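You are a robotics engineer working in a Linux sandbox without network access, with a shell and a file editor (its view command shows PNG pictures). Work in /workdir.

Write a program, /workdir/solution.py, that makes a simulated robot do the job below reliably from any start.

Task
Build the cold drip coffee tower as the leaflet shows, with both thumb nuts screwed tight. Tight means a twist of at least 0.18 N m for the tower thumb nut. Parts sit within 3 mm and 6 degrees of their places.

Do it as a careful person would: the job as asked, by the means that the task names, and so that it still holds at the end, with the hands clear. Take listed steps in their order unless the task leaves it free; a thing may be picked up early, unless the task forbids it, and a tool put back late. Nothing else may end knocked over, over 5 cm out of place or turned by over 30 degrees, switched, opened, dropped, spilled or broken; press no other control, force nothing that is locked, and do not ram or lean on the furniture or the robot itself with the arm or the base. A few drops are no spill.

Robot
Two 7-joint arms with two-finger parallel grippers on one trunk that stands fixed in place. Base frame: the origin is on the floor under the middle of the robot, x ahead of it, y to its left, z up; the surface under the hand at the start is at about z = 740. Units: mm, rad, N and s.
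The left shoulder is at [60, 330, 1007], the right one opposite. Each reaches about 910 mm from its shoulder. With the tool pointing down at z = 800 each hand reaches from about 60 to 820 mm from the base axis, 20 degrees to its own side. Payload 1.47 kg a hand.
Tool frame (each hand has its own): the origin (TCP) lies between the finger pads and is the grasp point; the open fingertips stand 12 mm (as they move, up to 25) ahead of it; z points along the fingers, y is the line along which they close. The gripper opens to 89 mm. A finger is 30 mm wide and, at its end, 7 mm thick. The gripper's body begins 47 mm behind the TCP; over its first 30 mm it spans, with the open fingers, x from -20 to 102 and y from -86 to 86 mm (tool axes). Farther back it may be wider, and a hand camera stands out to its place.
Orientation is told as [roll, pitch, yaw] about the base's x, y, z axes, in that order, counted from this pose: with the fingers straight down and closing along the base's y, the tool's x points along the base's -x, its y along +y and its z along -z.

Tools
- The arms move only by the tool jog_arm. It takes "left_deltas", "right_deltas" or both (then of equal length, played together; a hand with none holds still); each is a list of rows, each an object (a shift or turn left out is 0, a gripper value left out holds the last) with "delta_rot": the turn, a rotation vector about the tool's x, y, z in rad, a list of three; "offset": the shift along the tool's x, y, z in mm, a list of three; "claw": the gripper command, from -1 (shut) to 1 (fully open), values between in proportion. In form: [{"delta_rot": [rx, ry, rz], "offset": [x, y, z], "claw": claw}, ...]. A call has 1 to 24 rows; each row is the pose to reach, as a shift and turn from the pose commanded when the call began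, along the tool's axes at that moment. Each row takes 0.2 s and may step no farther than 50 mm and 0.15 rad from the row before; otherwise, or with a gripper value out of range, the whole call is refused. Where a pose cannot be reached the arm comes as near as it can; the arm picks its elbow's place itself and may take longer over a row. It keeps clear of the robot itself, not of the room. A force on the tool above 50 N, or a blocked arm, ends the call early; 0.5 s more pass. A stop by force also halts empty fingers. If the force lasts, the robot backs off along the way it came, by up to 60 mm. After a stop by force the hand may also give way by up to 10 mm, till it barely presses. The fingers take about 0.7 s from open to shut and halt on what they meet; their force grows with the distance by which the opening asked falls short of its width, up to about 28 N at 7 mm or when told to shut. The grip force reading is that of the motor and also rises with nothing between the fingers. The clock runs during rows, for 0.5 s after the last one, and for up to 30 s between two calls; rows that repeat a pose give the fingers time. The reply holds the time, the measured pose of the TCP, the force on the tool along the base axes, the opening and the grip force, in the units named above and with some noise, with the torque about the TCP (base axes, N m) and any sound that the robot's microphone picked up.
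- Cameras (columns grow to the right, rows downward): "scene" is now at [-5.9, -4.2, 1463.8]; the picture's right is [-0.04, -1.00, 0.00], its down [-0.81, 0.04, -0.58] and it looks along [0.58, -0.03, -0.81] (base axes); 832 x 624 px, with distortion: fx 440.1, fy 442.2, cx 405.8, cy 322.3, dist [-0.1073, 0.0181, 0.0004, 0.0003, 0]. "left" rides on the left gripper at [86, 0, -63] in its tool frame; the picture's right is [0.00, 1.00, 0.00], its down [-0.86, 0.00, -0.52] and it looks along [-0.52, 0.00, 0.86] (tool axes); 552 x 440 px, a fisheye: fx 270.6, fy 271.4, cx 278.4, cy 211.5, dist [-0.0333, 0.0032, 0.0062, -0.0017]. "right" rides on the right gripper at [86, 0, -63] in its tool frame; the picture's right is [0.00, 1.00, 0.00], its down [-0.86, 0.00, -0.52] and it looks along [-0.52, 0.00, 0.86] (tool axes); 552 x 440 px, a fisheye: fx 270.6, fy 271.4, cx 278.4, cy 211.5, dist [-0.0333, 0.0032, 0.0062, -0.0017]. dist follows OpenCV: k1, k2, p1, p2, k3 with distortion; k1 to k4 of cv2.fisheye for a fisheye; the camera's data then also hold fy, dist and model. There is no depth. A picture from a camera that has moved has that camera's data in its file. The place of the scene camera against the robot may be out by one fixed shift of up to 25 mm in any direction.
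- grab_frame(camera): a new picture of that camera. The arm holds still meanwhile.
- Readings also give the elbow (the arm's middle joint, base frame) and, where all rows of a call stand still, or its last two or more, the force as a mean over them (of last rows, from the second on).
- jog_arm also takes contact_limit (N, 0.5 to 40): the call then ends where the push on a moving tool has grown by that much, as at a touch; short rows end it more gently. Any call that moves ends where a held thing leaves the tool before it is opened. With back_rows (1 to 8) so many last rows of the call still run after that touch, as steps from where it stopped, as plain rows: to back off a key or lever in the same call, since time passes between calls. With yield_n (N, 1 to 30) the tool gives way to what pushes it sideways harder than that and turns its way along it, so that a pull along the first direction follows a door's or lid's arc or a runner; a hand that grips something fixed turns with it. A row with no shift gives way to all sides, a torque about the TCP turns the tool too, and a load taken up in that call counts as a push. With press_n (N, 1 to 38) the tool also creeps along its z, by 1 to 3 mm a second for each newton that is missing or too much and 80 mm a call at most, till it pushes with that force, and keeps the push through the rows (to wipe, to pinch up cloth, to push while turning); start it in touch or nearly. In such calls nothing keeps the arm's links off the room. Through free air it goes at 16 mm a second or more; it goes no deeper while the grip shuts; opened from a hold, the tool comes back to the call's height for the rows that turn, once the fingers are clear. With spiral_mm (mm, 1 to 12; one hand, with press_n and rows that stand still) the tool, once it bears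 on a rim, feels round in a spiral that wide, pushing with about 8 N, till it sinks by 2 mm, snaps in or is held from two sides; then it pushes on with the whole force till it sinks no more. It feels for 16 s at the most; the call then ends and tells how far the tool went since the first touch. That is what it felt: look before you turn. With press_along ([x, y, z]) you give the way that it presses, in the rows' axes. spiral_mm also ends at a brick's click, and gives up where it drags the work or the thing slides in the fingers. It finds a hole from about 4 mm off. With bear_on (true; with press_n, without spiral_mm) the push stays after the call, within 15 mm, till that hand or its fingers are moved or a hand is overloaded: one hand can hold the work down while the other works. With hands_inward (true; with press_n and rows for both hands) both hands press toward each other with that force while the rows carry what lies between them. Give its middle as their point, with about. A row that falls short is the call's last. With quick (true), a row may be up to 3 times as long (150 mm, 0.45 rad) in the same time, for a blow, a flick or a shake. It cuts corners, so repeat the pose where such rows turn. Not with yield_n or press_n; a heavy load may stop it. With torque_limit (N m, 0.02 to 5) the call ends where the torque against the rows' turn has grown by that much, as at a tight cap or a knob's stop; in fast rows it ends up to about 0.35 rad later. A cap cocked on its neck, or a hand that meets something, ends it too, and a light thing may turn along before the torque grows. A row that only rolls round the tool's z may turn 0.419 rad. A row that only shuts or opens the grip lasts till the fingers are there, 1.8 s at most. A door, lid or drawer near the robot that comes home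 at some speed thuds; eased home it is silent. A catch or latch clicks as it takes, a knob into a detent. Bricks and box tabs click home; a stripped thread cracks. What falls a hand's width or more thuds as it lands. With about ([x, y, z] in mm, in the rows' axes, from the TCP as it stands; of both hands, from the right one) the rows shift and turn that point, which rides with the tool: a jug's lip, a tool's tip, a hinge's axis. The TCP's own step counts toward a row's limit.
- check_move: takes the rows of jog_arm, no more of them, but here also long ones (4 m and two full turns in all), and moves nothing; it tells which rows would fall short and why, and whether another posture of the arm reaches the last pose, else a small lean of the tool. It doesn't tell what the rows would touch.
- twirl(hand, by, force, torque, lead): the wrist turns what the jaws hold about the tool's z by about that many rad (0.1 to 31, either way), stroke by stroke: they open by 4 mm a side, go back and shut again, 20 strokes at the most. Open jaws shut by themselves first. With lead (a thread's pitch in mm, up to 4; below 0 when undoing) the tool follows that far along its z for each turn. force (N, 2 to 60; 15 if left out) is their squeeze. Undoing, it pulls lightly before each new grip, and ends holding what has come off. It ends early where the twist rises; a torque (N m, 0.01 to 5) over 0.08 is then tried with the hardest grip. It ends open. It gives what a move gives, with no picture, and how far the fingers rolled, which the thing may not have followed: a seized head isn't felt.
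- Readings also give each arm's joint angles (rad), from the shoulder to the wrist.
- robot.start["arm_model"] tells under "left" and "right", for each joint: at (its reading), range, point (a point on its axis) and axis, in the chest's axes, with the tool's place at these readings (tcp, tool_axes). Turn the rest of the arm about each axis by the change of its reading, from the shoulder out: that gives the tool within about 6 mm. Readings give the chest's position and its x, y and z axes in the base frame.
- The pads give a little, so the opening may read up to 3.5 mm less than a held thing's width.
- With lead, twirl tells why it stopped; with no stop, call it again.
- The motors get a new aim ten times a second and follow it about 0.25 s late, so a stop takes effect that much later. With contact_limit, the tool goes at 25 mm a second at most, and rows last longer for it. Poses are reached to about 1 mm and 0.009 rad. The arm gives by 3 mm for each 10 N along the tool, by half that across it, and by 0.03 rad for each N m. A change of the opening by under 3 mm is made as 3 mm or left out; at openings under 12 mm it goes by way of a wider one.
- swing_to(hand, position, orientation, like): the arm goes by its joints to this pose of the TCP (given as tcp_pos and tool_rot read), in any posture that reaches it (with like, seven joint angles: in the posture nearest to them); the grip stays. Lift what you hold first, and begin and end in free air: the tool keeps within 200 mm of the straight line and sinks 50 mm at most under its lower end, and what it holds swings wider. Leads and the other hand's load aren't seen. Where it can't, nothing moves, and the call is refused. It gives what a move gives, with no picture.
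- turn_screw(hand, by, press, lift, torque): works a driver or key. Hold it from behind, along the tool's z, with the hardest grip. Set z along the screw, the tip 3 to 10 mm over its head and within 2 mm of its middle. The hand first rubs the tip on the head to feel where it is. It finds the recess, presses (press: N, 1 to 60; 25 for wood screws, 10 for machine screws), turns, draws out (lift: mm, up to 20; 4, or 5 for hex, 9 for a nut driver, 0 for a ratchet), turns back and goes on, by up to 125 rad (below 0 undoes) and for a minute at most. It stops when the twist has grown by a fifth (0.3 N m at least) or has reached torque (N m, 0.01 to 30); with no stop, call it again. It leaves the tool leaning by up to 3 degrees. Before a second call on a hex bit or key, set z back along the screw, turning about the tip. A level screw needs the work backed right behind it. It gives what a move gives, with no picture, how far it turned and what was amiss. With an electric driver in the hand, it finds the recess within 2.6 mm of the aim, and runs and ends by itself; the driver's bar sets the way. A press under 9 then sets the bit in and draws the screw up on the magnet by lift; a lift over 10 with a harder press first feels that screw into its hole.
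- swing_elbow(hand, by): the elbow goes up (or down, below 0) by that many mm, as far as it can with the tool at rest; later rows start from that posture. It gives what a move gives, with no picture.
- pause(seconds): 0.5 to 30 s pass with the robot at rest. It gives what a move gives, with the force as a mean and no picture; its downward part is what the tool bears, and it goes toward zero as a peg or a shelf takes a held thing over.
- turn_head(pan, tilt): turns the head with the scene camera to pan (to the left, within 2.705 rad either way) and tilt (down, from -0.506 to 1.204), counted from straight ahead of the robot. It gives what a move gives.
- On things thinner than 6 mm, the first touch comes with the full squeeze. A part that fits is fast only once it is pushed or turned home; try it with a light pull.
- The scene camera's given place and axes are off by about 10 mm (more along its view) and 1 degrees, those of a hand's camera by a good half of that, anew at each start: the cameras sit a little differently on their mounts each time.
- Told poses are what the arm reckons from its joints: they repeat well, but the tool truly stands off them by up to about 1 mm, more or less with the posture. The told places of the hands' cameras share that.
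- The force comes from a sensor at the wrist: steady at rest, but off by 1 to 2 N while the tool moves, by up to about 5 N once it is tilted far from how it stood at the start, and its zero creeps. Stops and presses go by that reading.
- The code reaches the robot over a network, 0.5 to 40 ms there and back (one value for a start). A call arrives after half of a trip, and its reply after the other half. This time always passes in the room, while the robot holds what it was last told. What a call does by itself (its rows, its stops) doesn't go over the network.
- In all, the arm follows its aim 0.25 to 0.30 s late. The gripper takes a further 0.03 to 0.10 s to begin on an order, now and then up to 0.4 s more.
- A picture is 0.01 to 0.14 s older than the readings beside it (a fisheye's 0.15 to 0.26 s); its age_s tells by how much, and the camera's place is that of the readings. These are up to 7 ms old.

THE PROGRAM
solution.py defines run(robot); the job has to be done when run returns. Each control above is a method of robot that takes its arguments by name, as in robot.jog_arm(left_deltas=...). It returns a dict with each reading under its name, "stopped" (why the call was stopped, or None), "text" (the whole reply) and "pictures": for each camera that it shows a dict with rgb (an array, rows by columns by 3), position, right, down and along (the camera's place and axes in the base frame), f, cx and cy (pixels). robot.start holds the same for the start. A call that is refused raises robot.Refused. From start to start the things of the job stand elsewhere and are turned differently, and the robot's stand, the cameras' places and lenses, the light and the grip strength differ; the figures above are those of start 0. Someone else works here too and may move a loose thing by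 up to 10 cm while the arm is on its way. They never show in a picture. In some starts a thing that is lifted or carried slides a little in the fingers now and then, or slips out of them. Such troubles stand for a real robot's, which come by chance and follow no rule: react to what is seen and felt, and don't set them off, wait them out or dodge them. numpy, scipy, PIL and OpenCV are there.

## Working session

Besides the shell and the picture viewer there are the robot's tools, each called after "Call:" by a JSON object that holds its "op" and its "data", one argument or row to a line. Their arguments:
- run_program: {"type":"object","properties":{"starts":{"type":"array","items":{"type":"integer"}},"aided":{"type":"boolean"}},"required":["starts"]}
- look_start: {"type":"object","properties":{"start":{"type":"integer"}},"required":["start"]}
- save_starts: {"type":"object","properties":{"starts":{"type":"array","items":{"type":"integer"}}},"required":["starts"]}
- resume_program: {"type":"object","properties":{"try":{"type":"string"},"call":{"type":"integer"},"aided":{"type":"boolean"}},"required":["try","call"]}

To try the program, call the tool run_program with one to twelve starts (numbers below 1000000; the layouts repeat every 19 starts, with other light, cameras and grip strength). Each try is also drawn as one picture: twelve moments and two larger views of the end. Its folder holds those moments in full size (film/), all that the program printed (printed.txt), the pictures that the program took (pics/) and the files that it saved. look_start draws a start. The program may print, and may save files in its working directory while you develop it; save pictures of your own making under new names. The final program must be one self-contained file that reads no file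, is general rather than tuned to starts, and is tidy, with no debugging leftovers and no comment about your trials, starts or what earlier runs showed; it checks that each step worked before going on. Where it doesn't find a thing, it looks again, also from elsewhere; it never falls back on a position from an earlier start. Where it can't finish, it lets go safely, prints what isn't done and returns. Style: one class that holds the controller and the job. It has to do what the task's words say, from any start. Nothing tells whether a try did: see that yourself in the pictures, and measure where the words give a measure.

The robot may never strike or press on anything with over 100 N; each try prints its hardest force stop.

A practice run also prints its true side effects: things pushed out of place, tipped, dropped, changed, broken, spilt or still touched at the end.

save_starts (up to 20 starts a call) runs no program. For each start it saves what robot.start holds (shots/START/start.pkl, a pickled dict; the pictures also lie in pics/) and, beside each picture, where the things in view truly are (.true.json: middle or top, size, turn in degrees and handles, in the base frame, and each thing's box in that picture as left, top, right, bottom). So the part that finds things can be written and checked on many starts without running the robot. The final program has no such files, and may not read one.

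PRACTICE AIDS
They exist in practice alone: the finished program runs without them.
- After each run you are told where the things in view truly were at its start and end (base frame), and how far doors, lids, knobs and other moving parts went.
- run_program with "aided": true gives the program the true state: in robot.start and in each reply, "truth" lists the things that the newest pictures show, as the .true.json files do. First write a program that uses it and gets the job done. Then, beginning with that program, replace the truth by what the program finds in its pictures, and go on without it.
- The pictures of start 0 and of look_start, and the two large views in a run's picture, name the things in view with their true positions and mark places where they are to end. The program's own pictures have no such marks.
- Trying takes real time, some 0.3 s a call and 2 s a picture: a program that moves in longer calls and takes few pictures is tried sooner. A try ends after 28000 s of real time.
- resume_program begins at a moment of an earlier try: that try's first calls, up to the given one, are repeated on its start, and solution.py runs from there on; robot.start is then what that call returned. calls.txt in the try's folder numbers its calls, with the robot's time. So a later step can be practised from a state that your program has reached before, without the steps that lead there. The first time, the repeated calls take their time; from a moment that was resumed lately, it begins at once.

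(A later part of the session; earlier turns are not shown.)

```bash
cd /workdir && cat src/30_fit.py src/35_find.py
```

```text
    # ------------------------------------------------------------------ measuring things

    def seen_edges(self, view, things, others, step):
        """Those outline points of things that the picture should show, with their pixels and normals."""
        points, tangents = map(np.vstack, zip(*[self.outline(thing, view.eye, step) for thing in things]))
        keep = self.in_picture(view, self.project(view, points))
        keep[keep] = ~self.hidden(view.eye, points[keep], [view.fingers] + view.carried, 1.0)
        keep[keep] = ~self.hidden(view.eye, points[keep], list(others) + (things if len(things) > 1 else []), -0.3)
        return (points[keep], *self.normals(view, points[keep], tangents[keep]))

    def best_views(self, thing, views, count):
        """The views that show a thing largest and nearest their middle."""
        def worth(view):
            local = view.axes @ (self.middle(thing) - view.eye)
            pixel = self.project(view, self.middle(thing)[None])
            clear = self.in_picture(view, pixel)[0] and not self.hidden(view.eye, self.middle(thing)[None], [view.fingers], 0.0)[0]
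            return clear * (0.5 + local[2] / np.linalg.norm(local)) / np.linalg.norm(local)
        return [view for view in sorted(views, key=worth, reverse=True)[:count] if worth(view) > 0 or len(views) == 1]

    def alignment(self, view, pixels, normals):
        """From one where the picture's edges at rows of pixels have these normals, to minus one where they run across."""
        x, y = normals.T
        return (self.sample(view.grain, pixels) * np.c_[x * x - y * y, 2 * x * y]).sum(2)

    def agreement(self, view, pixels, normals, slack=1):
        """For each pixel, from zero to one, how clearly the picture has an edge with that normal within about slack pixels."""
        if not len(pixels):
            return np.zeros(0)
        offset, trust = self.find_edges(view.smooth, pixels, normals, slack + 1)
        return trust * np.exp(-(offset / slack) ** 2 / 0.8) * (1 + self.alignment(view, pixels[None], normals)[0]) / 2

    def support(self, things, views, others=(), slack=1):
        """How well edges in the pictures follow the outlines of things, from zero to one, and on how many points."""
        agreement = np.concatenate([[]] + [self.agreement(view, *self.seen_edges(view, things, others, 4.0)[1:], slack) for view in views])
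        return agreement.sum() / max(len(agreement), 1), len(agreement)

    def seen_through(self, thing, views):
        """How well the pictures show those edges of its neighbours that a thing should hide, from zero to one."""
        near, agreement = [other for other in self.others(thing) if self.parting(thing, [other]) < 30], [np.zeros(15)]
        for view in self.best_views(thing, views, 7) if near else ():
            points, pixels, normals = self.seen_edges(view, near, [], 3.0)
            behind = self.hidden(view.eye, points, [thing], -2.0)
            agreement.append(self.agreement(view, pixels[behind], normals[behind]))
        return np.concatenate(agreement).mean()

    def coloured(self, thing, views):
        """Whether enough of what the pictures show of a thing has its colour."""
        return self.hue(thing, views) >= PURITY.get(SHAPES[thing.kind].colour, 0.25)

    def hue(self, thing, views):
        """How much of what the pictures show of a thing has its colour, from zero to one."""
        points = np.vstack([(self.skin(solid[None], 7.0) - solid[:3]) * 0.75 + solid[:3] for solid in thing.solids]) @ thing.R.T + thing.p
        total = np.array([0.0, 1.0])
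        for view in self.best_views(thing, views, 7):
            shown = points[~self.hidden(view.eye, points, self.others(thing), 0.0)]
            if len(shown):
                total += self.sample(self.colours(view)[..., [COLOUR_INDEX[SHAPES[thing.kind].colour], -1]], self.project(view, shown)[None])[0].sum(0)
        return total[0] / total[1]

    def fit(self, things, views, spread, reaches, others=(), frame=np.eye(3)):
        """Moves things as one body until their outlines lie on edges of the pictures.

        spread: how far they are likely to be off, as a turn and a shift along the axes of frame.
        reaches: how many pixels away edges are looked for in each round.
        """
        total, stiffness = np.zeros(6), np.diag(1 / np.square(spread))
        for reach in reaches:
            pivot, slopes, offsets, trusts = self.middle(things[0]), [], [], []
            for view in views:
                points, pixels, normals = self.seen_edges(view, things, others, 3.0 if reach < 3 else 5.0)
                if len(points):
                    offset, trust = self.find_edges(view.smooth, pixels, normals, reach)
                    push = np.stack([((self.project(view, points + 0.1 * axis) - pixels) * normals).sum(1) / 0.1 for axis in frame.T], 1)
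                    slopes.append(np.c_[np.cross((points - pivot) @ frame, push), push])
                    offsets.append(offset)
                    trusts.append(trust)
            if not slopes:
                return
            slopes, offsets, trusts, step = np.vstack(slopes), np.concatenate(offsets), np.concatenate(trusts), np.zeros(6)
            for scale in np.array([1.0, 0.5, 0.3, 0.3]) * reach:
                weighted = slopes.T * trusts / (1 + ((offsets - slopes @ step) / scale) ** 2) / scale ** 2 / 4
                step = np.linalg.solve(weighted @ slopes + stiffness, weighted @ offsets - stiffness @ total)
            total += step
            turn = self.turn(frame @ step[:3])
            for thing in things:
                thing.p, thing.R = turn @ (thing.p - pivot) + pivot + frame @ step[3:], turn @ thing.R

    # ------------------------------------------------------------------ finding things

    def colour_volume(self, views, images, layers):
        """For each voxel over the table, the share of the views that show each colour of their images there."""
        x, y = np.meshgrid(*[np.arange(a, b, VOXEL, dtype=np.float32) for a, b in zip(*AREA)], indexing="ij")
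        volume = np.zeros((images[0].shape[2] - 1,) + x.shape + (layers,), np.float16)
        for layer in range(layers):
            grid = np.dstack([x, y, np.full_like(x, self.table + VOXEL * (layer + 0.5))])
            total = sum(self.sample(image, self.project(view, grid)) / np.float32(255) for view, image in zip(views, images))
            volume[..., layer] = np.moveaxis(total[..., :-1] / np.maximum(total[..., -1:], min(2.5, len(views))), 2, 0)
        return volume

    def silhouettes(self, view, things, grow):
        """One where things, each grown by that much, cover the picture."""
        covered = np.zeros(view.rgb.shape[:2], np.uint8)
        for thing in things:
            for solid in thing.solids + grow * np.array([0, 0, 0, 1, 1, 1, 0]):
                pixels = self.project(view, self.skin(solid[None], 12.0) @ thing.R.T + thing.p)
                cv2.fillConvexPoly(covered, cv2.convexHull(np.int32(pixels)), 1)
        return covered

    def rest_pose(self, kind, tilt, yaw):
        """A thing of that kind lying at that tilt on the plane z = 0, with its middle over the origin."""
        thing = self.thing(kind, np.zeros(3), self.turn(UP * yaw) @ self.turn([0, np.radians(tilt), 0]))
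        thing.p -= np.r_[self.middle(thing)[:2], self.lowest(thing)]
        return thing

    def lowest(self, thing):
        centre, axes, half, is_round = self.gather([thing])
        up = np.abs(axes[:, 2])
        sideways = np.where(is_round, np.hypot(up[:, 0], up[:, 1]) * half[:, 0], (up[:, :2] * half[:, :2]).sum(1))
        return (centre[:, 2] - sideways - up[:, 2] * half[:, 2]).min()

    def stencil(self, kind, tilt, yaw):
        """Voxels, counted from the spot that it rests on, inside a thing and in a shell around it."""
        if (kind, tilt, yaw) not in self.stencils:
            voxels = np.mgrid[-14:15, -14:15, 0:LAYERS].reshape(3, -1).T
            gap = self.distance((voxels + [0, 0, 0.5]) * VOXEL, [self.rest_pose(kind, tilt, yaw)])
            order = np.random.default_rng(0).permutation
            self.stencils[kind, tilt, yaw] = order(voxels[gap < -0.5])[:160], order(voxels[(gap > 3) & (gap < 9)])[:240]
        return self.stencils[kind, tilt, yaw]

    def floor(self, spots, but=None):
        """Height of what a part would stand on at these spots: the table, or a flat thing that lies on it."""
        height = np.full(len(spots), self.table)
        for thing in self.things:
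            *_, length, width, half_height, is_round = thing.solids[0]
            if not is_round and thing is not but and thing not in self.tower[1:]:
                local = (spots[:, :2] - thing.p[:2]) @ thing.R[:2, :2]
                height[(np.abs(local) < [length, width]).all(1)] = self.table + 2 * half_height
        return height

    def edge_scores(self, thing, shifts, views):
        """How well the edges of the views follow a thing's outline when it is moved by each of the shifts."""
        total, count = np.zeros(len(shifts)), 30
        for view in views:
            points, pixels, normals = self.seen_edges(view, [thing], [], 7.0)
            if len(points):
                total += self.alignment(view, self.project(view, np.float32(points + shifts[:, None])), normals).sum(1)
                count += len(points)
        return total / count

    def round_guesses(self, kind, tilts, views, volume, lift=0.0):
        """Poses at which a round part matches a patch of its colour and the edges around it."""
        shape, guesses = SHAPES[kind], []
        volume = np.pad(np.float32(volume[COLOUR_INDEX[shape.colour]]), ((14, 14), (14, 14), (0, 6)))
        stride, flat = np.array(volume.strides) // volume.itemsize, volume.ravel()
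        patches, count = ndimage.label(ndimage.uniform_filter(volume, 3).max(2)[14:-14, 14:-14] > 0.3)
        for cells in (np.argwhere(patches == i + 1) for i in range(count)):
            spots = AREA[0] + cells * VOXEL
            spots = np.c_[spots, np.maximum(self.floor(spots), self.table + lift)]
            vacant = self.over_table(spots, 0) & (self.distance(spots + 10 * UP, self.things, 10.0) > 6)
            cells, spots = cells[vacant], spots[vacant]
            first = (cells + 14) @ stride[:2] + np.round((spots[:, 2] - self.table) / VOXEL).astype(int)
            for tilt in tilts if len(cells) > 4 else ():
                yaws = np.arange(0, np.pi if kind in REVERSIBLE else 2 * np.pi, np.pi / 18) if tilt % 180 else [0.0]
                scores = np.zeros((len(yaws), len(cells)))
                for yaw, score in zip(yaws, scores):
                    inside, shell = (flat[first[:, None] + voxels @ stride].mean(1) for voxels in self.stencil(kind, tilt, yaw))
                    likely = (inside > 0.3) & (inside > shell + 0.05)
                    if likely.any():
                        thing = self.rest_pose(kind, tilt, yaw)
                        thing.p += spots[likely].mean(0)
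                        shifts = spots[likely] - spots[likely].mean(0)
                        score[likely] = (inside - shell)[likely] / 2 + self.edge_scores(thing, shifts, self.best_views(thing, views, 7))
                for _ in range(shape.count):
                    i, j = np.unravel_index(scores.argmax(), scores.shape)
                    if scores[i, j] > 0.3:
                        guesses.append(self.rest_pose(kind, tilt, yaws[i]))
                        guesses[-1].p += spots[j]
                        guesses[-1].score = scores[i, j]
                        scores[:, np.linalg.norm(spots - spots[j], axis=1) < 20] = 0
        return sorted(guesses, key=lambda thing: -thing.score)[:2 * (shape.count + len(tilts))]

    def flat_guesses(self, kind, views):
        """Poses at which the top face of an oblong thing matches edges and colour at its height."""
        shape = SHAPES[kind]
        length, width, half_height = shape.solids[0, 3:6]
        x, y = np.meshgrid(*[np.arange(a, b, 2, dtype=np.float32) for a, b in zip(*AREA)])
        grid = np.dstack([x, y, np.full_like(x, self.table + 2 * half_height)])
        total = np.zeros(x.shape + (4,), np.float32)
        for view in views:
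            pixels = self.project(view, grid)
            colour, free = self.sample(self.colours(view)[..., [COLOUR_INDEX[shape.colour], -1]], pixels).transpose(2, 0, 1) / 255
            edges = self.edge_field(cv2.GaussianBlur(self.sample(view.smooth, pixels), (0, 0), 0.8), 4.0)
            total += np.dstack([edges * free[..., None], colour, free])
        field = total[..., :3] / np.maximum(total[..., 3:], min(2.5, len(views)))
        u, v = np.meshgrid(*[np.arange(-124, 125, 2.0)] * 2)
        yaws, scores, guesses = np.zeros(x.shape), np.full(x.shape, -1.0), []
        for yaw in np.arange(0, np.pi, np.pi / 60):
            along, across = np.abs(u * np.cos(yaw) + v * np.sin(yaw)) - length, np.abs(v * np.cos(yaw) - u * np.sin(yaw)) - width
            ends, sides = (np.abs(along) < 1.5) & (across < -2), (np.abs(across) < 1.5) & (along < -2)
            rim, face = ends / ends.sum() * 0.3 - sides / sides.sum() * 0.7, np.maximum(along, across) < 0
            kernels = rim * np.cos(2 * yaw), rim * np.sin(2 * yaw), 0.5 * face / face.sum()
            score = sum(cv2.filter2D(field[..., i], -1, kernels[i], borderType=cv2.BORDER_CONSTANT) for i in range(3))
            yaws[score > scores], scores = yaw, np.maximum(score, scores)
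        for _ in range(shape.count + 3):
            i = np.unravel_index(scores.argmax(), scores.shape)
            guesses.append(self.thing(kind, [x[i], y[i], self.table], self.turn(UP * yaws[i])))
            scores[np.hypot(x - x[i], y - y[i]) < 25] = -1
        return guesses

    def stray_guesses(self, kind, views):
        """Poses, at any lean and height, at which a part fills a patch of its colour that no known thing accounts for."""
        shape, guesses = SHAPES[kind], []
        alike = [thing for thing in self.things if SHAPES[thing.kind].colour == shape.colour]
        images = [self.colours(view)[..., [COLOUR_INDEX[shape.colour], -1]] * (1 - self.silhouettes(view, alike, 1.5))[..., None] for view in views]
        volume = np.float32(self.colour_volume(views, images, 72)[0])
        smooth = ndimage.uniform_filter(volume, 3)
        cells = np.argwhere(smooth > 0.15)
        spots = np.r_[AREA[0], self.table + VOXEL / 2] + cells * VOXEL
        ceiling = self.table + np.where(np.linalg.norm((spots - self.tower[0].p)[:, :2], axis=1) < 130, 300, 110)
        if len(cells):
            taken = (self.gap(spots + 20 * UP, [], 20.0) < 5) | (self.distance(spots, self.things, 10.0) < 4)
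            smooth[tuple(cells[taken | ~self.over_table(spots, 0) | (spots[:, 2] > ceiling)].T)] = 0
        for _ in range(3):
            peak = np.unravel_index(smooth.argmax(), smooth.shape)
            if smooth[peak] > 0.25:
                patches = ndimage.label(smooth > 0.65 * smooth[peak])[0]
                guesses += self.fillings(kind, volume, np.argwhere(patches == patches[peak]).mean(0))
                smooth[ndimage.binary_dilation(patches == patches[peak], iterations=6)] = 0
        for thing in guesses + guesses:
            self.loosen(thing, views)
        return [thing for thing in sorted(guesses, key=lambda thing: -thing.score)[:40] if self.plausible(thing)][:3]

    def fillings(self, kind, volume, cell):
        """Poses, climbed to from all sides, in which a part fills the colour volume around a cell."""
        shape, rng, poses = SHAPES[kind], np.random.default_rng(0), []
        cloud = rng.uniform(-1, 1, (20000, 3)) * (np.r_[shape.solids[:, 3:5].max(0), shape.height / 2] + 9)
        gap = self.distance(cloud, [self.thing(kind, -UP * shape.height / 2, np.eye(3))])
        cloud = np.vstack([cloud[gap < -0.5][:100], cloud[(gap > 3) & (gap < 9)][:100]]).T / VOXEL
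        stout = 1.4 < shape.height / shape.radius < 2.8
        for R in Rotation.random(40, rng).as_matrix():
            middle = cell
            for spread in np.outer(np.linspace(1, 0.1, 10), np.arange(60) > 0)[..., None]:
                turns = self.turn(rng.normal(0, 0.06 if stout else 0.4, (60, 3)) * spread) @ R
                middles = middle + rng.normal(0, 2, (60, 3)) * spread
                share = ndimage.map_coordinates(volume, (turns @ cloud + middles[..., None]).transpose(1, 0, 2), order=1)
                best = (share[:, :100].sum(1) - share[:, 100:].sum(1)).argmax()
                R, middle = turns[best], middles[best]
            poses.append(self.thing(kind, np.r_[AREA[0], self.table + VOXEL / 2] + middle * VOXEL - R[:, 2] * shape.height / 2, R))
        return poses

    def measure(self, thing, views, shift, reaches):
        """Fits a loose thing to the views, free to move as it can on its support. Gives its edges' support."""
        others, views = self.others(thing), self.best_views(thing, views, 7)
        tipped = np.hypot(*thing.R[:2, 2]) > 0.03
        frame = self.turn(UP * np.arctan2(thing.R[1, 2], thing.R[0, 2]))
        turn = 0.03 * shift if tipped or not thing.solids[0, 6] else 1e-4
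        self.fit([thing], views, [1e-4, 0.015 * shift if tipped else 1e-4, turn, shift, shift, 0.15 * shift], reaches, others, frame)
        return self.support([thing], views, others)[0]

    def loosen(self, thing, views):
        """Lets a thing take any lean and height where the views speak for it, as when it has fallen on another."""
        trial, others = self.copy(thing), self.others(thing)
        views = self.best_views(thing, views, 7)
        self.fit([trial], views, [0.15, 0.15, 0.1, 6, 6, 8], (7, 5, 4, 3, 2, 1.5), others)
        trial.score = self.support([trial], views, others)[0]
        if trial.score > thing.score + 0.05 and self.lowest(trial) > self.table - 4:
            thing.p, thing.R, thing.score = trial.p, trial.R, trial.score

    def parting(self, thing, others):
        """How near a thing comes to the others, up to 60 mm."""
        return self.distance(self.skin(thing.solids, 6.0) @ thing.R.T + thing.p, others).min()

    def plausible(self, thing):
        """Whether a thing would be borne by something, and neither reach well into a known one nor lie in the clutter."""
        def inside(a, b):
            points = self.skin(a.solids, 8.0) @ a.R.T + a.p
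            return (self.distance(np.vstack([points, (points + self.middle(a)) / 2]), [b], 10.0) < -2.5).mean() > 0.08
        near = [other for other in self.others(thing) if np.linalg.norm(other.p - thing.p) < 260]
        return ((self.lowest(thing) < self.table + 26 or self.parting(thing, near) < 4)
                and self.gap(self.middle(thing)[None] + 20 * UP, [], 20.0)[0] > 0
                and not any(inside(thing, other) or inside(other, thing) for other in near))

    def bluer_on_top(self, thing, views):
        """Whether the upper end of a glass looks bluer than the lower one, as it does when that is its floor."""
        disc, leads = self.skin(np.array([cylinder(20, 0, 0)]), 4.0), []
        ends = np.stack([disc, disc + UP * SHAPES[thing.kind].height]) @ thing.R.T + thing.p
        for view in self.best_views(thing, views, 9):
            red, _, blue = np.log(self.sample(view.smooth, self.project(view, ends)) + 8).transpose(2, 0, 1)
            leads.append(np.diff((blue - red).mean(1)))
        return len(leads) > 0 and np.median(leads) > 0

    def adopt(self, guesses, views, least):
        """Takes over, best first, the guesses at missing things whose edges have at least that support in the views."""
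        def merit(thing):
            refuted = [other for other in self.refuted if other.kind == thing.kind and np.linalg.norm(self.middle(other) - self.middle(thing)) < 30]
            same = any(np.linalg.norm(other.p - thing.p) < 12 and other.R[:, 2] @ thing.R[:, 2] > 0.9 for other in refuted)
            far = min(np.linalg.norm((thing.p - arm.points[0])[:2]) for arm in self.arms.values()) > 850
            return thing.score + 0.03 * (thing.R[2, 2] > 0.99) - 0.1 * far - 0.2 * bool(refuted) - 0.1 * same

        if self.tower:
            guesses += [self.flipped(thing) for thing in guesses if thing.sided and thing.solids[0, 6]]
        for thing in guesses:
            thing.score = self.measure(thing, views, 4.0, (4, 3, 2))
            if self.tower:
                self.loosen(thing, views)
        for thing in sorted(guesses, key=merit, reverse=True):
            if (self.missing(thing.kind) and self.plausible(thing) and self.measure(thing, views, 2.0, (2, 1.5)) > least
                    and self.coloured(thing, views)):
                if thing.kind == "beaker" and self.bluer_on_top(thing, views):
                    self.flip(thing)
                self.things.append(thing)

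    def find(self, views, leniency=0.0):
        """Adds to the known things those that are missing and that the views show."""
        def missing(is_round):
            return [kind for kind, shape in SHAPES.items() if self.missing(kind) and shape.solids[0, 6] == is_round]

        def strays(kind):
            return self.stray_guesses(kind, views) if self.tower and SHAPES[kind].band else []

        volume = self.colour_volume(views, [self.colours(view) for view in views], LAYERS)
        if self.top is None:
            self.top = self.table_edges(np.float32(volume[COLOUR_INDEX["table"], :, :, 0]))
        self.adopt([thing for kind in missing(False) for thing in self.flat_guesses(kind, views) + strays(kind)], views, 0.38)
        if not self.tower:
            self.adopt([thing for kind in missing(True) for thing in self.round_guesses(kind, [0], views, volume)], views, 0.45)
        self.adopt([thing for kind in missing(True)
                    for thing in self.round_guesses(kind, (0,) + SHAPES[kind].rests, views, volume) + strays(kind)], views, 0.3 - leniency)
        self.adopt([thing for kind in missing(True) for lift in (11, 22)
                    for thing in self.round_guesses(kind, [0], views, volume, lift)], views, 0.38)

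    def map_clutter(self, views):
        """Maps what else stands on the table: the space around its foot that no clear sight line passes through."""
        voxels = np.float32(CLUTTER_LOW + self.table * UP + CLUTTER_STEP * np.moveaxis(np.mgrid[:60, :168, :28], 0, -1))
        sights = np.zeros(voxels.shape[:3])
        for view in views:
            clear = (self.colours(view)[..., COLOUR_INDEX["table"]] > 100) | self.silhouettes(view, self.things, 4.0)
            clear = cv2.morphologyEx(clear, cv2.MORPH_OPEN, np.ones((7, 7))) * (self.colours(view)[..., -1] / np.float32(255))
            sights += self.sample(clear, self.project(view, voxels.reshape(len(voxels), -1, 3))).reshape(sights.shape)
        solid = sights < 0.8
        feet = solid[..., :2].all(2) & self.over_table(voxels[:, :, 0].reshape(-1, 3), 25).reshape(solid.shape[:2])
        solid &= (ndimage.distance_transform_edt(~ndimage.binary_opening(feet, np.ones((3, 3)))) * CLUTTER_STEP < 90)[..., None]
        solid &= ~self.before_leaflet(voxels)
        solid = np.pad(ndimage.binary_opening(solid, np.ones((2, 2, 2))), ((0, 0), (0, 0), (0, 8)))
        if solid.any():
            self.clutter = (ndimage.distance_transform_edt(~solid) - 0.5) * CLUTTER_STEP

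    def before_leaflet(self, points):
        """Which points lie in front of the leaflet: the plane that holds most of the features above the table."""
        marks = self.features[(np.abs(self.features - [750, 0, self.table + 170]) < [300, 700, 150]).all(1)]
        on_plane = np.zeros(len(marks), bool)
        for a, b, c in marks[np.random.default_rng(0).integers(len(marks), size=(300, 3))] if len(marks) else ():
            trial = np.cross(b - a, c - a)
            if abs(trial[0]) > 0.6 * np.linalg.norm(trial):
                trial /= -np.sign(trial[0]) * np.linalg.norm(trial)
                if (np.abs((marks - a) @ trial) < 4).sum() > on_plane.sum():
                    on_plane, origin, normal = np.abs((marks - a) @ trial) < 4, a, trial
        if on_plane.sum() < 60:
            return np.zeros(points.shape[:-1], bool)
        return ((points - origin) @ normal > 4) & (np.abs(points[..., 1] - np.median(marks[on_plane, 1])) < 340)

    @staticmethod
    def table_edges(share):
        """The left, near and right edge of the table as outward normal and offset: where its colour ends along a line."""
        share = ndimage.gaussian_filter(np.pad(share, 4), 1.0)
        spots = AREA[0] + VOXEL * (np.indices(share.shape).reshape(2, -1).T - 4)
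        slopes, edges = np.stack(np.gradient(share), -1).reshape(-1, 2), []
        for side in np.pi / 2 * np.arange(1, 4):
            lines = []
            for angle in side + np.linspace(-0.2, 0.2, 41):
                normal = np.array([np.cos(angle), np.sin(angle)])
                drops = np.bincount(np.int32((spots @ normal + 2000) / VOXEL + 0.5), -slopes @ normal)
                lines.append((drops.max(), *normal, 2000 - VOXEL * drops.argmax()))
            edges.append(max(lines)[1:])
        return np.array(edges)

    def over_table(self, spots, margin):
        """Which spots lie that far inside the edges of the table."""
        return (spots[:, :2] @ self.top[:, :2].T + self.top[:, 2]).max(1) < -margin

    def refute(self, thing):
        """Forgets a thing, and makes it less likely to be taken to be in that place again."""
        self.things.remove(thing)
        self.refuted.append(thing)

    def known(self, kind):
        return [thing for thing in self.things if thing.kind == kind]

    def others(self, *things):
        """The known things besides these and the load."""
        return [other for other in self.things if other not in things and not (self.load and other is self.load.thing)]

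    def loose(self, kind=None):
        """The things, or those of one kind, that are neither held nor part of the tower."""
        return [thing for thing in self.others(*self.tower) if kind in (None, thing.kind)]

    def missing(self, kind):
        return SHAPES[kind].count - len(self.known(kind))
```

```bash
cd /workdir && cat src/00_head.py src/55_track.py
```

```text
"""Builds the cold drip coffee tower in the order of its leaflet.

The hand cameras are calibrated on a survey of the table. Every part is then found by its colour
and outline, gripped in a way that suits both its spot and its seat, measured in the hand, and
lowered into the seat under a force limit. Units: mm, rad, N.
"""
import heapq
import itertools

import cv2
import numpy as np
from scipy import ndimage
from scipy.optimize import least_squares
from scipy.spatial.transform import Rotation

Record = type("Record", (), {"__init__": lambda self, **fields: vars(self).update(fields)})
UP = np.array([0.0, 0.0, 1.0])
SIDE = {"left": 1, "right": -1}
TOOL_DOWN = np.diag([-1.0, 1.0, -1.0])
CAMERA_PLACE = np.array([86.1, 0.0, -62.7])
CAMERA_AXES = Rotation.from_matrix([[0, 1, 0], [-0.8553, 0, -0.5182], [-0.5182, 0, 0.8553]]).as_matrix()
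AREA = np.array([[200.0, -760.0], [960.0, 700.0]])
VOXEL, LAYERS = 4.0, 26
CLUTTER_LOW, CLUTTER_STEP = np.array([460.0, -840.0, 20.0]), 10.0
ROD_X, ROD_TOP, SLAB = 66.0, 204.0, 22.0


def cylinder(radius, z0, z1, x=0.0):
    """A solid as centre, half sizes and a flag for being round."""
    return [x, 0.0, (z0 + z1) / 2, radius, radius, (z1 - z0) / 2, 1.0]


def box(x0, x1, y0, y1, z0, z1):
    return [(x0 + x1) / 2, (y0 + y1) / 2, (z0 + z1) / 2, abs(x1 - x0) / 2, abs(y1 - y0) / 2, abs(z1 - z0) / 2, 0.0]


def shape(colour, count, solids, holes=(), rests=(), band=None, plug=0.0):
    """A kind of thing, with its origin under its middle.

    holes: rims as (x, z, radius). rests: tilts in degrees, besides upright, at which it can lie.
    band: radius and heights of the wall that the fingers take. plug: how deep it enters its seat.
    """
    solids = np.array(solids)
    return Record(colour=colour, count=count, solids=solids, holes=holes, rests=rests, band=band, plug=plug,
                  height=(solids[:, 2] + solids[:, 5]).max(), radius=np.hypot(solids[:, 3], solids[:, 4] * (1 - solids[:, 6])).max())


SHAPES = {
    "base": shape("slate", 1, [box(-95, 95, -50, 50, 0, SLAB)] + [cylinder(3.9, SLAB, ROD_TOP, x) for x in (-ROD_X, ROD_X)],
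                  [(0, SLAB, 28)]),
    "plate": shape("red", 2, [box(-85, 85, -26, 26, 0, 10)], [(-ROD_X, 10, 4.7), (0, 10, 15.5), (ROD_X, 10, 4.7)], band=(26, 0, 10)),
    "block": shape("table", 1, [box(-100, 100, -30, 30, 0, 22)], [(-65, 22, 6), (0, 22, 10.5)]),
    "rack": shape("table", 1, [box(-115, 115, -30, 30, 0, 12)] + [cylinder(4, 12, 32, x) for x in (-90, -30, 30, 90)]),
    "flask": shape("blue", 1, [cylinder(10, 0, 12), cylinder(27, 12, 62)], [(0, 62, 25)], (35, 72, 90, 180), (27, 12, 62), 12),
    "funnel": shape("white", 1, [cylinder(24, 0, 6), cylinder(27, 6, 15)], [], (180,), (27, 6, 15), 6),
    "spreader": shape("black", 1, [cylinder(19, 0, 6), cylinder(24, 6, 16)], [], (180,), (24, 6, 16), 6),
    "basket": shape("steel", 1, [cylinder(21, 0, 27), cylinder(24, 27, 37)], [(0, 37, 20)], (83, 180), (24, 27, 37), 27),
    "beaker": shape("glass", 1, [cylinder(27, 0, 55)], [(0, 55, 25)], (90,), (27, 0, 55), 6),
    "nozzle": shape("brass", 1, [cylinder(3.3, 0, 9), cylinder(14.5, 9, 18), cylinder(19, 18, 33)], [(0, 33, 11)],
                    (40, 64, 90, 180), (19, 18, 33), 9),
    "nut": shape("brass", 2, [cylinder(12.8, 0, 14)], [(0, 14, 4.6)], (90,), (13, 0, 14)),
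    "cup": shape("amber", 1, [cylinder(14.5, 0, 8), cylinder(24, 8, 42)], [(0, 42, 22)], (40, 90, 180), (24, 8, 42), 8),
    "lid": shape("red", 1, [cylinder(24, 0, 6), cylinder(27, 6, 12.5), cylinder(8, 12.5, 27)], [], (143, 180), (8, 12.5, 27), 6),
    "post": shape("red", 4, [cylinder(9.8, 0, 75)], [(0, 0, 4.6), (0, 75, 4.6)], (90,), (10, 0, 75)),
}
# These look the same from both ends. The nut takes its thread from one end only, which is felt on the rod.
REVERSIBLE = ("plate", "post", "nut")
# Tilts in degrees at which a fallen part is let go, so that it comes to stand, or else to lie on its side.
LEANS = {"nut": (40, 104), "funnel": (68, 77, 85), "spreader": (68, 77, 85), "lid": (40, 68, 77),
         "basket": (30, 83), "beaker": (25, 90)}

# Colours as (log red/green, log green/blue, log green) less those of the table top.
# Each entry is a stretch from one such colour to another, and the spread around it.
COLOURS = {
    "table": [((-0.02, -0.10, 0.12), (0.07, 0.17, -0.55), (0.018, 0.035, 0.10))],
    "red": [((0.13, -0.21, -0.45), (0.45, -0.03, -1.00), (0.05, 0.06, 0.20)),
            ((0.30, 0.15, -0.80), (0.54, 0.17, -1.55), (0.07, 0.08, 0.22))],
    "brass": [((0.02, 0.58, 0.05), (0.30, 1.30, -0.90), (0.07, 0.17, 0.28))],
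    "amber": [((0.09, 0.11, -0.13), (0.27, 0.46, -0.46), (0.025, 0.06, 0.08)),
              ((0.02, -0.12, 0.03), (0.09, 0.10, -0.13), (0.015, 0.04, 0.07))],
    "blue": [((-0.24, -0.35, -0.05), (-0.48, -0.58, -0.50), (0.06, 0.08, 0.16))],
    "glass": [((-0.08, -0.11, 0.02), (-0.19, -0.20, -0.10), (0.017, 0.04, 0.08))],
    "white": [((-0.11, -0.21, 0.17), (-0.125, -0.26, 0.34), (0.015, 0.03, 0.07))],
    "steel": [((-0.13, -0.27, 0.10), (-0.12, -0.23, -0.60), (0.02, 0.04, 0.10))],
    "slate": [((-0.17, -0.32, -0.40), (-0.16, -0.28, -0.70), (0.017, 0.035, 0.10))],
    "black": [((-0.15, -0.30, -0.80), (-0.14, -0.28, -1.25), (0.022, 0.04, 0.12))],
}
# The least share of a thing that shows its colour, where that is not a quarter. Glass and slate can take on any.
PURITY = {"red": 0.5, "brass": 0.5, "white": 0.5, "black": 0.33, "glass": 0.0, "slate": 0.0}
# From log red, green and blue to brightness and two hues, weighted so that shading counts less than colour.
CONTRAST = np.float32([[40, 270, 135], [40, -270, 135], [40, 0, -270]])
COLOUR_INDEX = {name: i for i, name in enumerate(COLOURS)}


# The steps of the leaflet after the base: part, height of its foot above the table, and places along the base.
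STEPS = (("beaker", 16, (0,)), ("funnel", 65, (0,)), ("post", 22, (-ROD_X, ROD_X)), ("plate", 97, (0,)),
         ("cup", 99, (0,)), ("basket", 114, (0,)), ("spreader", 145, (0,)), ("post", 107, (-ROD_X, ROD_X)),
         ("plate", 182, (0,)), ("nut", 192, (-ROD_X, ROD_X)), ("nozzle", 174, (0,)), ("flask", 195, (0,)), ("lid", 251, (0,)))
ON_RODS = ("post", "plate", "nut")
THREAD_PITCH, THREAD_LENGTH, NUT_TORQUE = 1.25, 7.0, 0.25

# Poses of the tool are x, y, z, yaw, tilt and roll. These are the left hand's, with z above the table.
PARK = (300, 400, 360, np.pi, 0, 0)
SURVEY = [(x, y, 320, np.pi + yaw, tilt, 0) for x, y, yaw, tilt in (
    (360, 470, 0, -0.25), (590, 470, 0, -0.45), (480, 300, 1.5, 0), (620, 150, 0, -0.45),
    (470, 200, -1.5, -0.1), (450, 300, -2.7, -0.1), (450, 250, -1.2, -0.5), (360, 120, 0, -0.25))]
FULLY_OPEN, LONGEST_STRETCH, STEEPEST = 89.0, 640.0, 1.2
HOVER, GAP, RELEASE, TOUCH, PLAY, OVERREACH = 70.0, 22.0, 10.0, 4.5, 1.0, 11.0
NUT_REACH, TRAIL, SEATED, GAUGED = 662.0, 124.0, 0.35, 0.33
SURVEY_SHIFTS = ((0, 0, 0, 0, 0, 0), (-40, 60, -50, 0.5, 0.2, 0), (20, -50, -70, -0.5, -0.1, 0))
PECKS = [(r * np.cos(a), r * np.sin(a)) for r, n in ((1.1, 6), (2.2, 11)) for a in np.arange(n) * 2 * np.pi / n]


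class Trouble(Exception):
    """A step did not work out as planned."""


class ColdDripTower:
    """The controller and the job."""

    def __init__(self, robot):
        self.robot = robot
        self.reading = robot.start
        self.arms = {hand: self.arm_model(robot.start["arm_model"][hand], robot.start["chest position"]) for hand in SIDE}
        self.mount = {hand: np.zeros(6) for hand in SIDE}
        self.table = 740.0
        self.top = self.clutter = self.load = None
        self.features = np.zeros((0, 3))
        self.things, self.tower, self.doubted, self.refuted = [], [], [], []
        self.stencils, self.skins = {}, {}
        self.tight, self.unfolded, self.mapped = 0, False, False

    # ------------------------------------------------------------------ keeping track

    def sweep(self, hand, shift):
        """Pictures of the table from those survey poses that a hand gets to."""
        views = []
        for pose in SURVEY:
            for extra in (0, 45):
                end = self.raised(self.sided(hand, np.add(pose, shift)), extra)
                path = self.route(hand, self.pose(hand), end, self.width(hand), self.obstacles(hand))
                if path:
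                    self.go(hand, path)
                    views.append(self.look(hand))
                    break
        self.park(hand)
        return views

    def survey(self, seat=None, first=0):
        """Looks over the table, from new places each time, until it is known where every part is."""
        views = []
        for shift, leniency in zip(np.roll(SURVEY_SHIFTS, -first, 0), (0.0, 0.0, 0.07)):
            for hand in SIDE:
                new = self.sweep(hand, shift)
                if not self.mount[hand].any():
                    self.calibrate(hand, new)
                views += new
            if not self.mapped:
                self.clutter = None
            if self.tower:
                self.find_tower(views)
            for thing in self.loose():
                if self.measure(thing, views, 2.0, (3, 2)) < 0.85 * thing.score - 0.05:
                    self.things.remove(thing)
            known = list(self.things)
            self.find(views, leniency)
            if seat and sum(thing.kind == seat.kind for thing in known) < SHAPES[seat.kind].count:
                seat = self.unless_filled(seat, views, [thing for thing in self.loose(seat.kind) if thing not in known])
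            self.tower = self.tower or self.known("base")
            error = np.median([self.lowest(thing) - self.table for thing in self.loose() + self.tower[:1]] or [0])
            self.table += error * (abs(error) > 4 and not self.mapped)
            for thing in self.loose() + self.tower[:1]:
                self.settle(thing)
            complete = self.tower and not any(self.missing(kind) for kind, _, _ in STEPS)
            if complete:
                break
        if not self.tower:
            raise Trouble("the base was not found")
        if not self.mapped:
            self.map_clutter(views)
            self.mapped = bool(complete)

    def unless_filled(self, seat, views, finds):
        """Gives a seat back, unless its lost part is more likely in it than where the finds have it; then that is recorded."""
        seat = self.seat(seat.kind, seat.foot, seat.along)
        scores = [thing.score * (np.linalg.norm(thing.p - seat.p) > 12) for thing in finds] + [0] * self.missing(seat.kind)
        if self.sits(seat, views) < max(min(scores), SEATED) or not self.coloured(self.seated(seat), views):
            return seat
        if not self.missing(seat.kind):
            self.things.remove(finds[np.argmin(scores)])
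        self.record(seat)
        return None

    def settle(self, thing):
        """Rids a measured pose of small errors, by laying the thing flat on what bears it."""
        middle, axis = self.middle(thing), thing.R[:, 2]
        if abs(axis[2]) < 0.05 and thing.kind != "nozzle":
            axis = axis * [1, 1, 0]
        elif np.hypot(*axis[:2]) < (0.03 if self.parting(thing, self.others(thing)) < 3 else 0.14):
            axis = axis * UP
        thing.R = self.least_turn(thing.R[:, 2], axis) @ thing.R
        thing.p += middle - self.middle(thing)
        floor = self.floor(self.middle(thing)[None], thing)[0] if thing.solids[0, 6] else self.table
        if abs(self.lowest(thing) - floor) < 4:
            thing.p[2] += floor - self.lowest(thing)

    def fit_tower(self, views, shift):
        """Fits the tower as a whole to the views, keeping its heights. Gives its edges' support."""
        others, heights = self.loose(), [thing.p[2] for thing in self.tower]
        self.fit(self.tower, views, [1e-4, 1e-4, 0.01 * shift, shift, shift, 0.3], (6, 4, 3, 2), others)
        for thing, height in zip(self.tower, heights):
            thing.p[2] = height
        return self.support(self.tower, views, others)[0]

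    def find_tower(self, views):
        """Follows the tower to where the views show it."""
        base = self.tower[0]
        if self.fit_tower(self.best_views(base, views, 7), 3.0) > 0.36:
            return
        guesses = self.flat_guesses("base", views) + [self.thing("base", base.p, base.R)]
        self.things.remove(base)
        best = max(guesses, key=lambda guess: self.measure(guess, views, 4.0, (4, 3, 2)))
        self.things.append(base)
        turn = (self.yaw(best) - self.yaw(base) + np.pi / 2) % np.pi - np.pi / 2
        for thing, moved in zip(self.tower, self.shifted(self.tower, best.p, self.yaw(base) + turn)):
            thing.p, thing.R = moved.p, moved.R
        self.fit_tower(self.best_views(base, views, 7), 3.0)

    def confirm(self, part, view):
        """Measures a part from close by, also searching a little way around where it should be."""
        shifts, moved = np.mgrid[-12:13, -12:13, :1].reshape(3, -1).T, self.copy(part)
        moved.p += shifts[self.edge_scores(part, shifts, [view]).argmax()]
        score, moved.score = self.measure(part, [view], 4.0, (8, 5, 3, 2)), self.measure(moved, [view], 2.0, (4, 3, 2))
        if moved.score > max(score + 0.1, 0.35):
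            part.p, part.R = moved.p, moved.R
        elif score < 0.27:
            self.refute(part)
            raise Trouble(f"the {part.kind} is no longer where it was")
        self.settle(part)
        if part.kind not in REVERSIBLE + ("beaker",) and self.looks_reversed(part, view):
            self.refute(part)
            raise Trouble(f"the {part.kind} is the other way round")

    def looks_reversed(self, part, view):
        """Whether the view speaks for a part being turned end over end, about its middle or about its widest wall."""
        p, R, ground, scores = part.p, part.R, self.lowest(part), []
        for pivot in (SHAPES[part.kind].height / 2, part.solids[part.solids[:, 3].argmax(), 2]):
            part.p, part.R = p + 2 * pivot * R[:, 2], R * [-1, 1, -1]
            part.p[2] += ground - self.lowest(part)
            scores.append(self.measure(part, [view], 4.0, (8, 5, 3, 2)))
        part.p, part.R = p, R
        score = self.measure(part, [view], 2.0, (2, 1.5))
        part.p, part.R = p, R
        return max(scores) > score + 0.06

    def check_around(self, part, view):
        """Makes sure that the things near a part, as far as the view shows them, have not been moved."""
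        for thing in self.loose():
            if np.linalg.norm(thing.p - part.p) < 260 and thing not in self.doubted:
                others, trial = self.others(thing), self.copy(thing)
                self.fit([trial], [view], [1e-4, 1e-4, 0.01, 1.5, 1.5, 0.5], (4, 3, 2), others)
                score, count = self.support([trial], [view], others)
                if score < 0.25 and count > 0.5 * len(self.outline(thing, view.eye, 4.0)[0]):
                    self.doubted.append(thing)
                    raise Trouble(f"the {thing.kind} is no longer where it was")

    def gauge(self, view, faith=1.0):
        """Measures how the load sits in the fingers. Tells whether the view shows it there.

        It is readily taken to have slid down, less so to have turned or moved aside; with less faith, sooner.
        """
        def doubt(shifts, angle):
            return 0.04 * np.abs(shifts[..., 0]) + np.maximum(0.006 * shifts[..., 2], -0.04 * shifts[..., 2]) + 0.7 * abs(angle)

        pose = self.pose(self.load.hand)
        tool, part, others = self.axes(pose), self.load.thing, self.tower
        aside = np.cross(UP, tool[:, 1]) / np.linalg.norm(tool[:2, 1])
        frame, grip = np.c_[aside, tool[:, 1], np.cross(aside, tool[:, 1])], pose[:3] + 15 * tool[:, 2]
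        shifts, trials, view.carried = np.mgrid[-12:13, :1, -8:15].reshape(3, -1).T, [self.copy(part)], []
        self.fit(trials, [view], [0.004, 0.004, 0.004, 1.0, 0.5, 0.7], (4, 3, 2, 1.5), others, tool)
        trials[0].doubt = 0.0
        for angle in np.linspace(-0.4, 0.4, 17):
            turn = self.turn(tool[:, 1] * angle)
            trial = self.thing(part.kind, turn @ (part.p - grip) + grip, turn @ part.R)
            trial.p += frame @ shifts[(self.edge_scores(trial, shifts @ frame.T, [view]) - faith * doubt(shifts, 0) / 2).argmax()]
            self.fit([trial], [view], [0.004, 0.02, 0.004, 0.7, 0.5, 1.0], (4, 3, 2, 1.5), others, frame)
            turn = trial.R @ part.R.T
            trial.doubt = 0.12 + doubt((trial.p + turn @ (grip - part.p) - grip) @ frame, Rotation.from_matrix(turn).magnitude())
            trials.append(trial)
        for trial in trials:
            trial.score = self.support([trial], [view], others, 2)[0]
        best = max(trials, key=lambda trial: (trial.score > GAUGED, trial.score - faith * trial.doubt))
        if best.score > GAUGED:
            part.p, part.R = best.p, best.R
            self.hold(part)
        view.carried = [self.copy(part)]
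        return best.score > GAUGED

    def hold(self, part):
        """Notes how the load sits in the tool, from where it is known to be."""
        pose = self.pose(self.load.hand)
        self.load.p, self.load.R = (part.p - pose[:3]) @ self.axes(pose), self.axes(pose).T @ part.R

    def sight(self, seat, views):
        """Measures where a seat is, on the tower as a whole and then on the thing that takes the part."""
        if self.fit_tower(views, 3.0) < 0.25:
            raise Trouble("the tower is no longer where it was")
        holder, height = seat.holder, seat.holder.p[2]
        self.fit([holder], views, [1e-4, 1e-4, 1e-4 if holder.solids[0, 6] else 0.01, 0.8, 0.8, 0.3], (3, 2, 1.5), self.others(holder))
        holder.p[2] = height
        seat.p[:2], seat.R = (holder.p + seat.along * holder.R[:, 0])[:2], self.tower[0].R

    def seated(self, seat):
        """A part at its final place in a seat."""
        return self.thing(seat.kind, np.r_[seat.p[:2], self.table + seat.foot], seat.R)

    def sits(self, seat, views):
        """How well the views support a part at its final place in a seat."""
        part, home = self.seated(seat), self.seated(seat).p
        views = self.best_views(part, views, 7)
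        self.fit([part], views, [0.02, 0.02, 0.01, 1.5, 1.5, 1.5], (5, 3, 2), self.tower)
        return self.support([part], views, self.tower)[0] * (np.linalg.norm(part.p - home) < 3.0 and part.R[2, 2] > np.cos(0.1))

    def record(self, seat):
        """Enters the part of a seat as built in."""
        self.tower.append(self.seated(seat))
        self.things.append(self.tower[-1])
```

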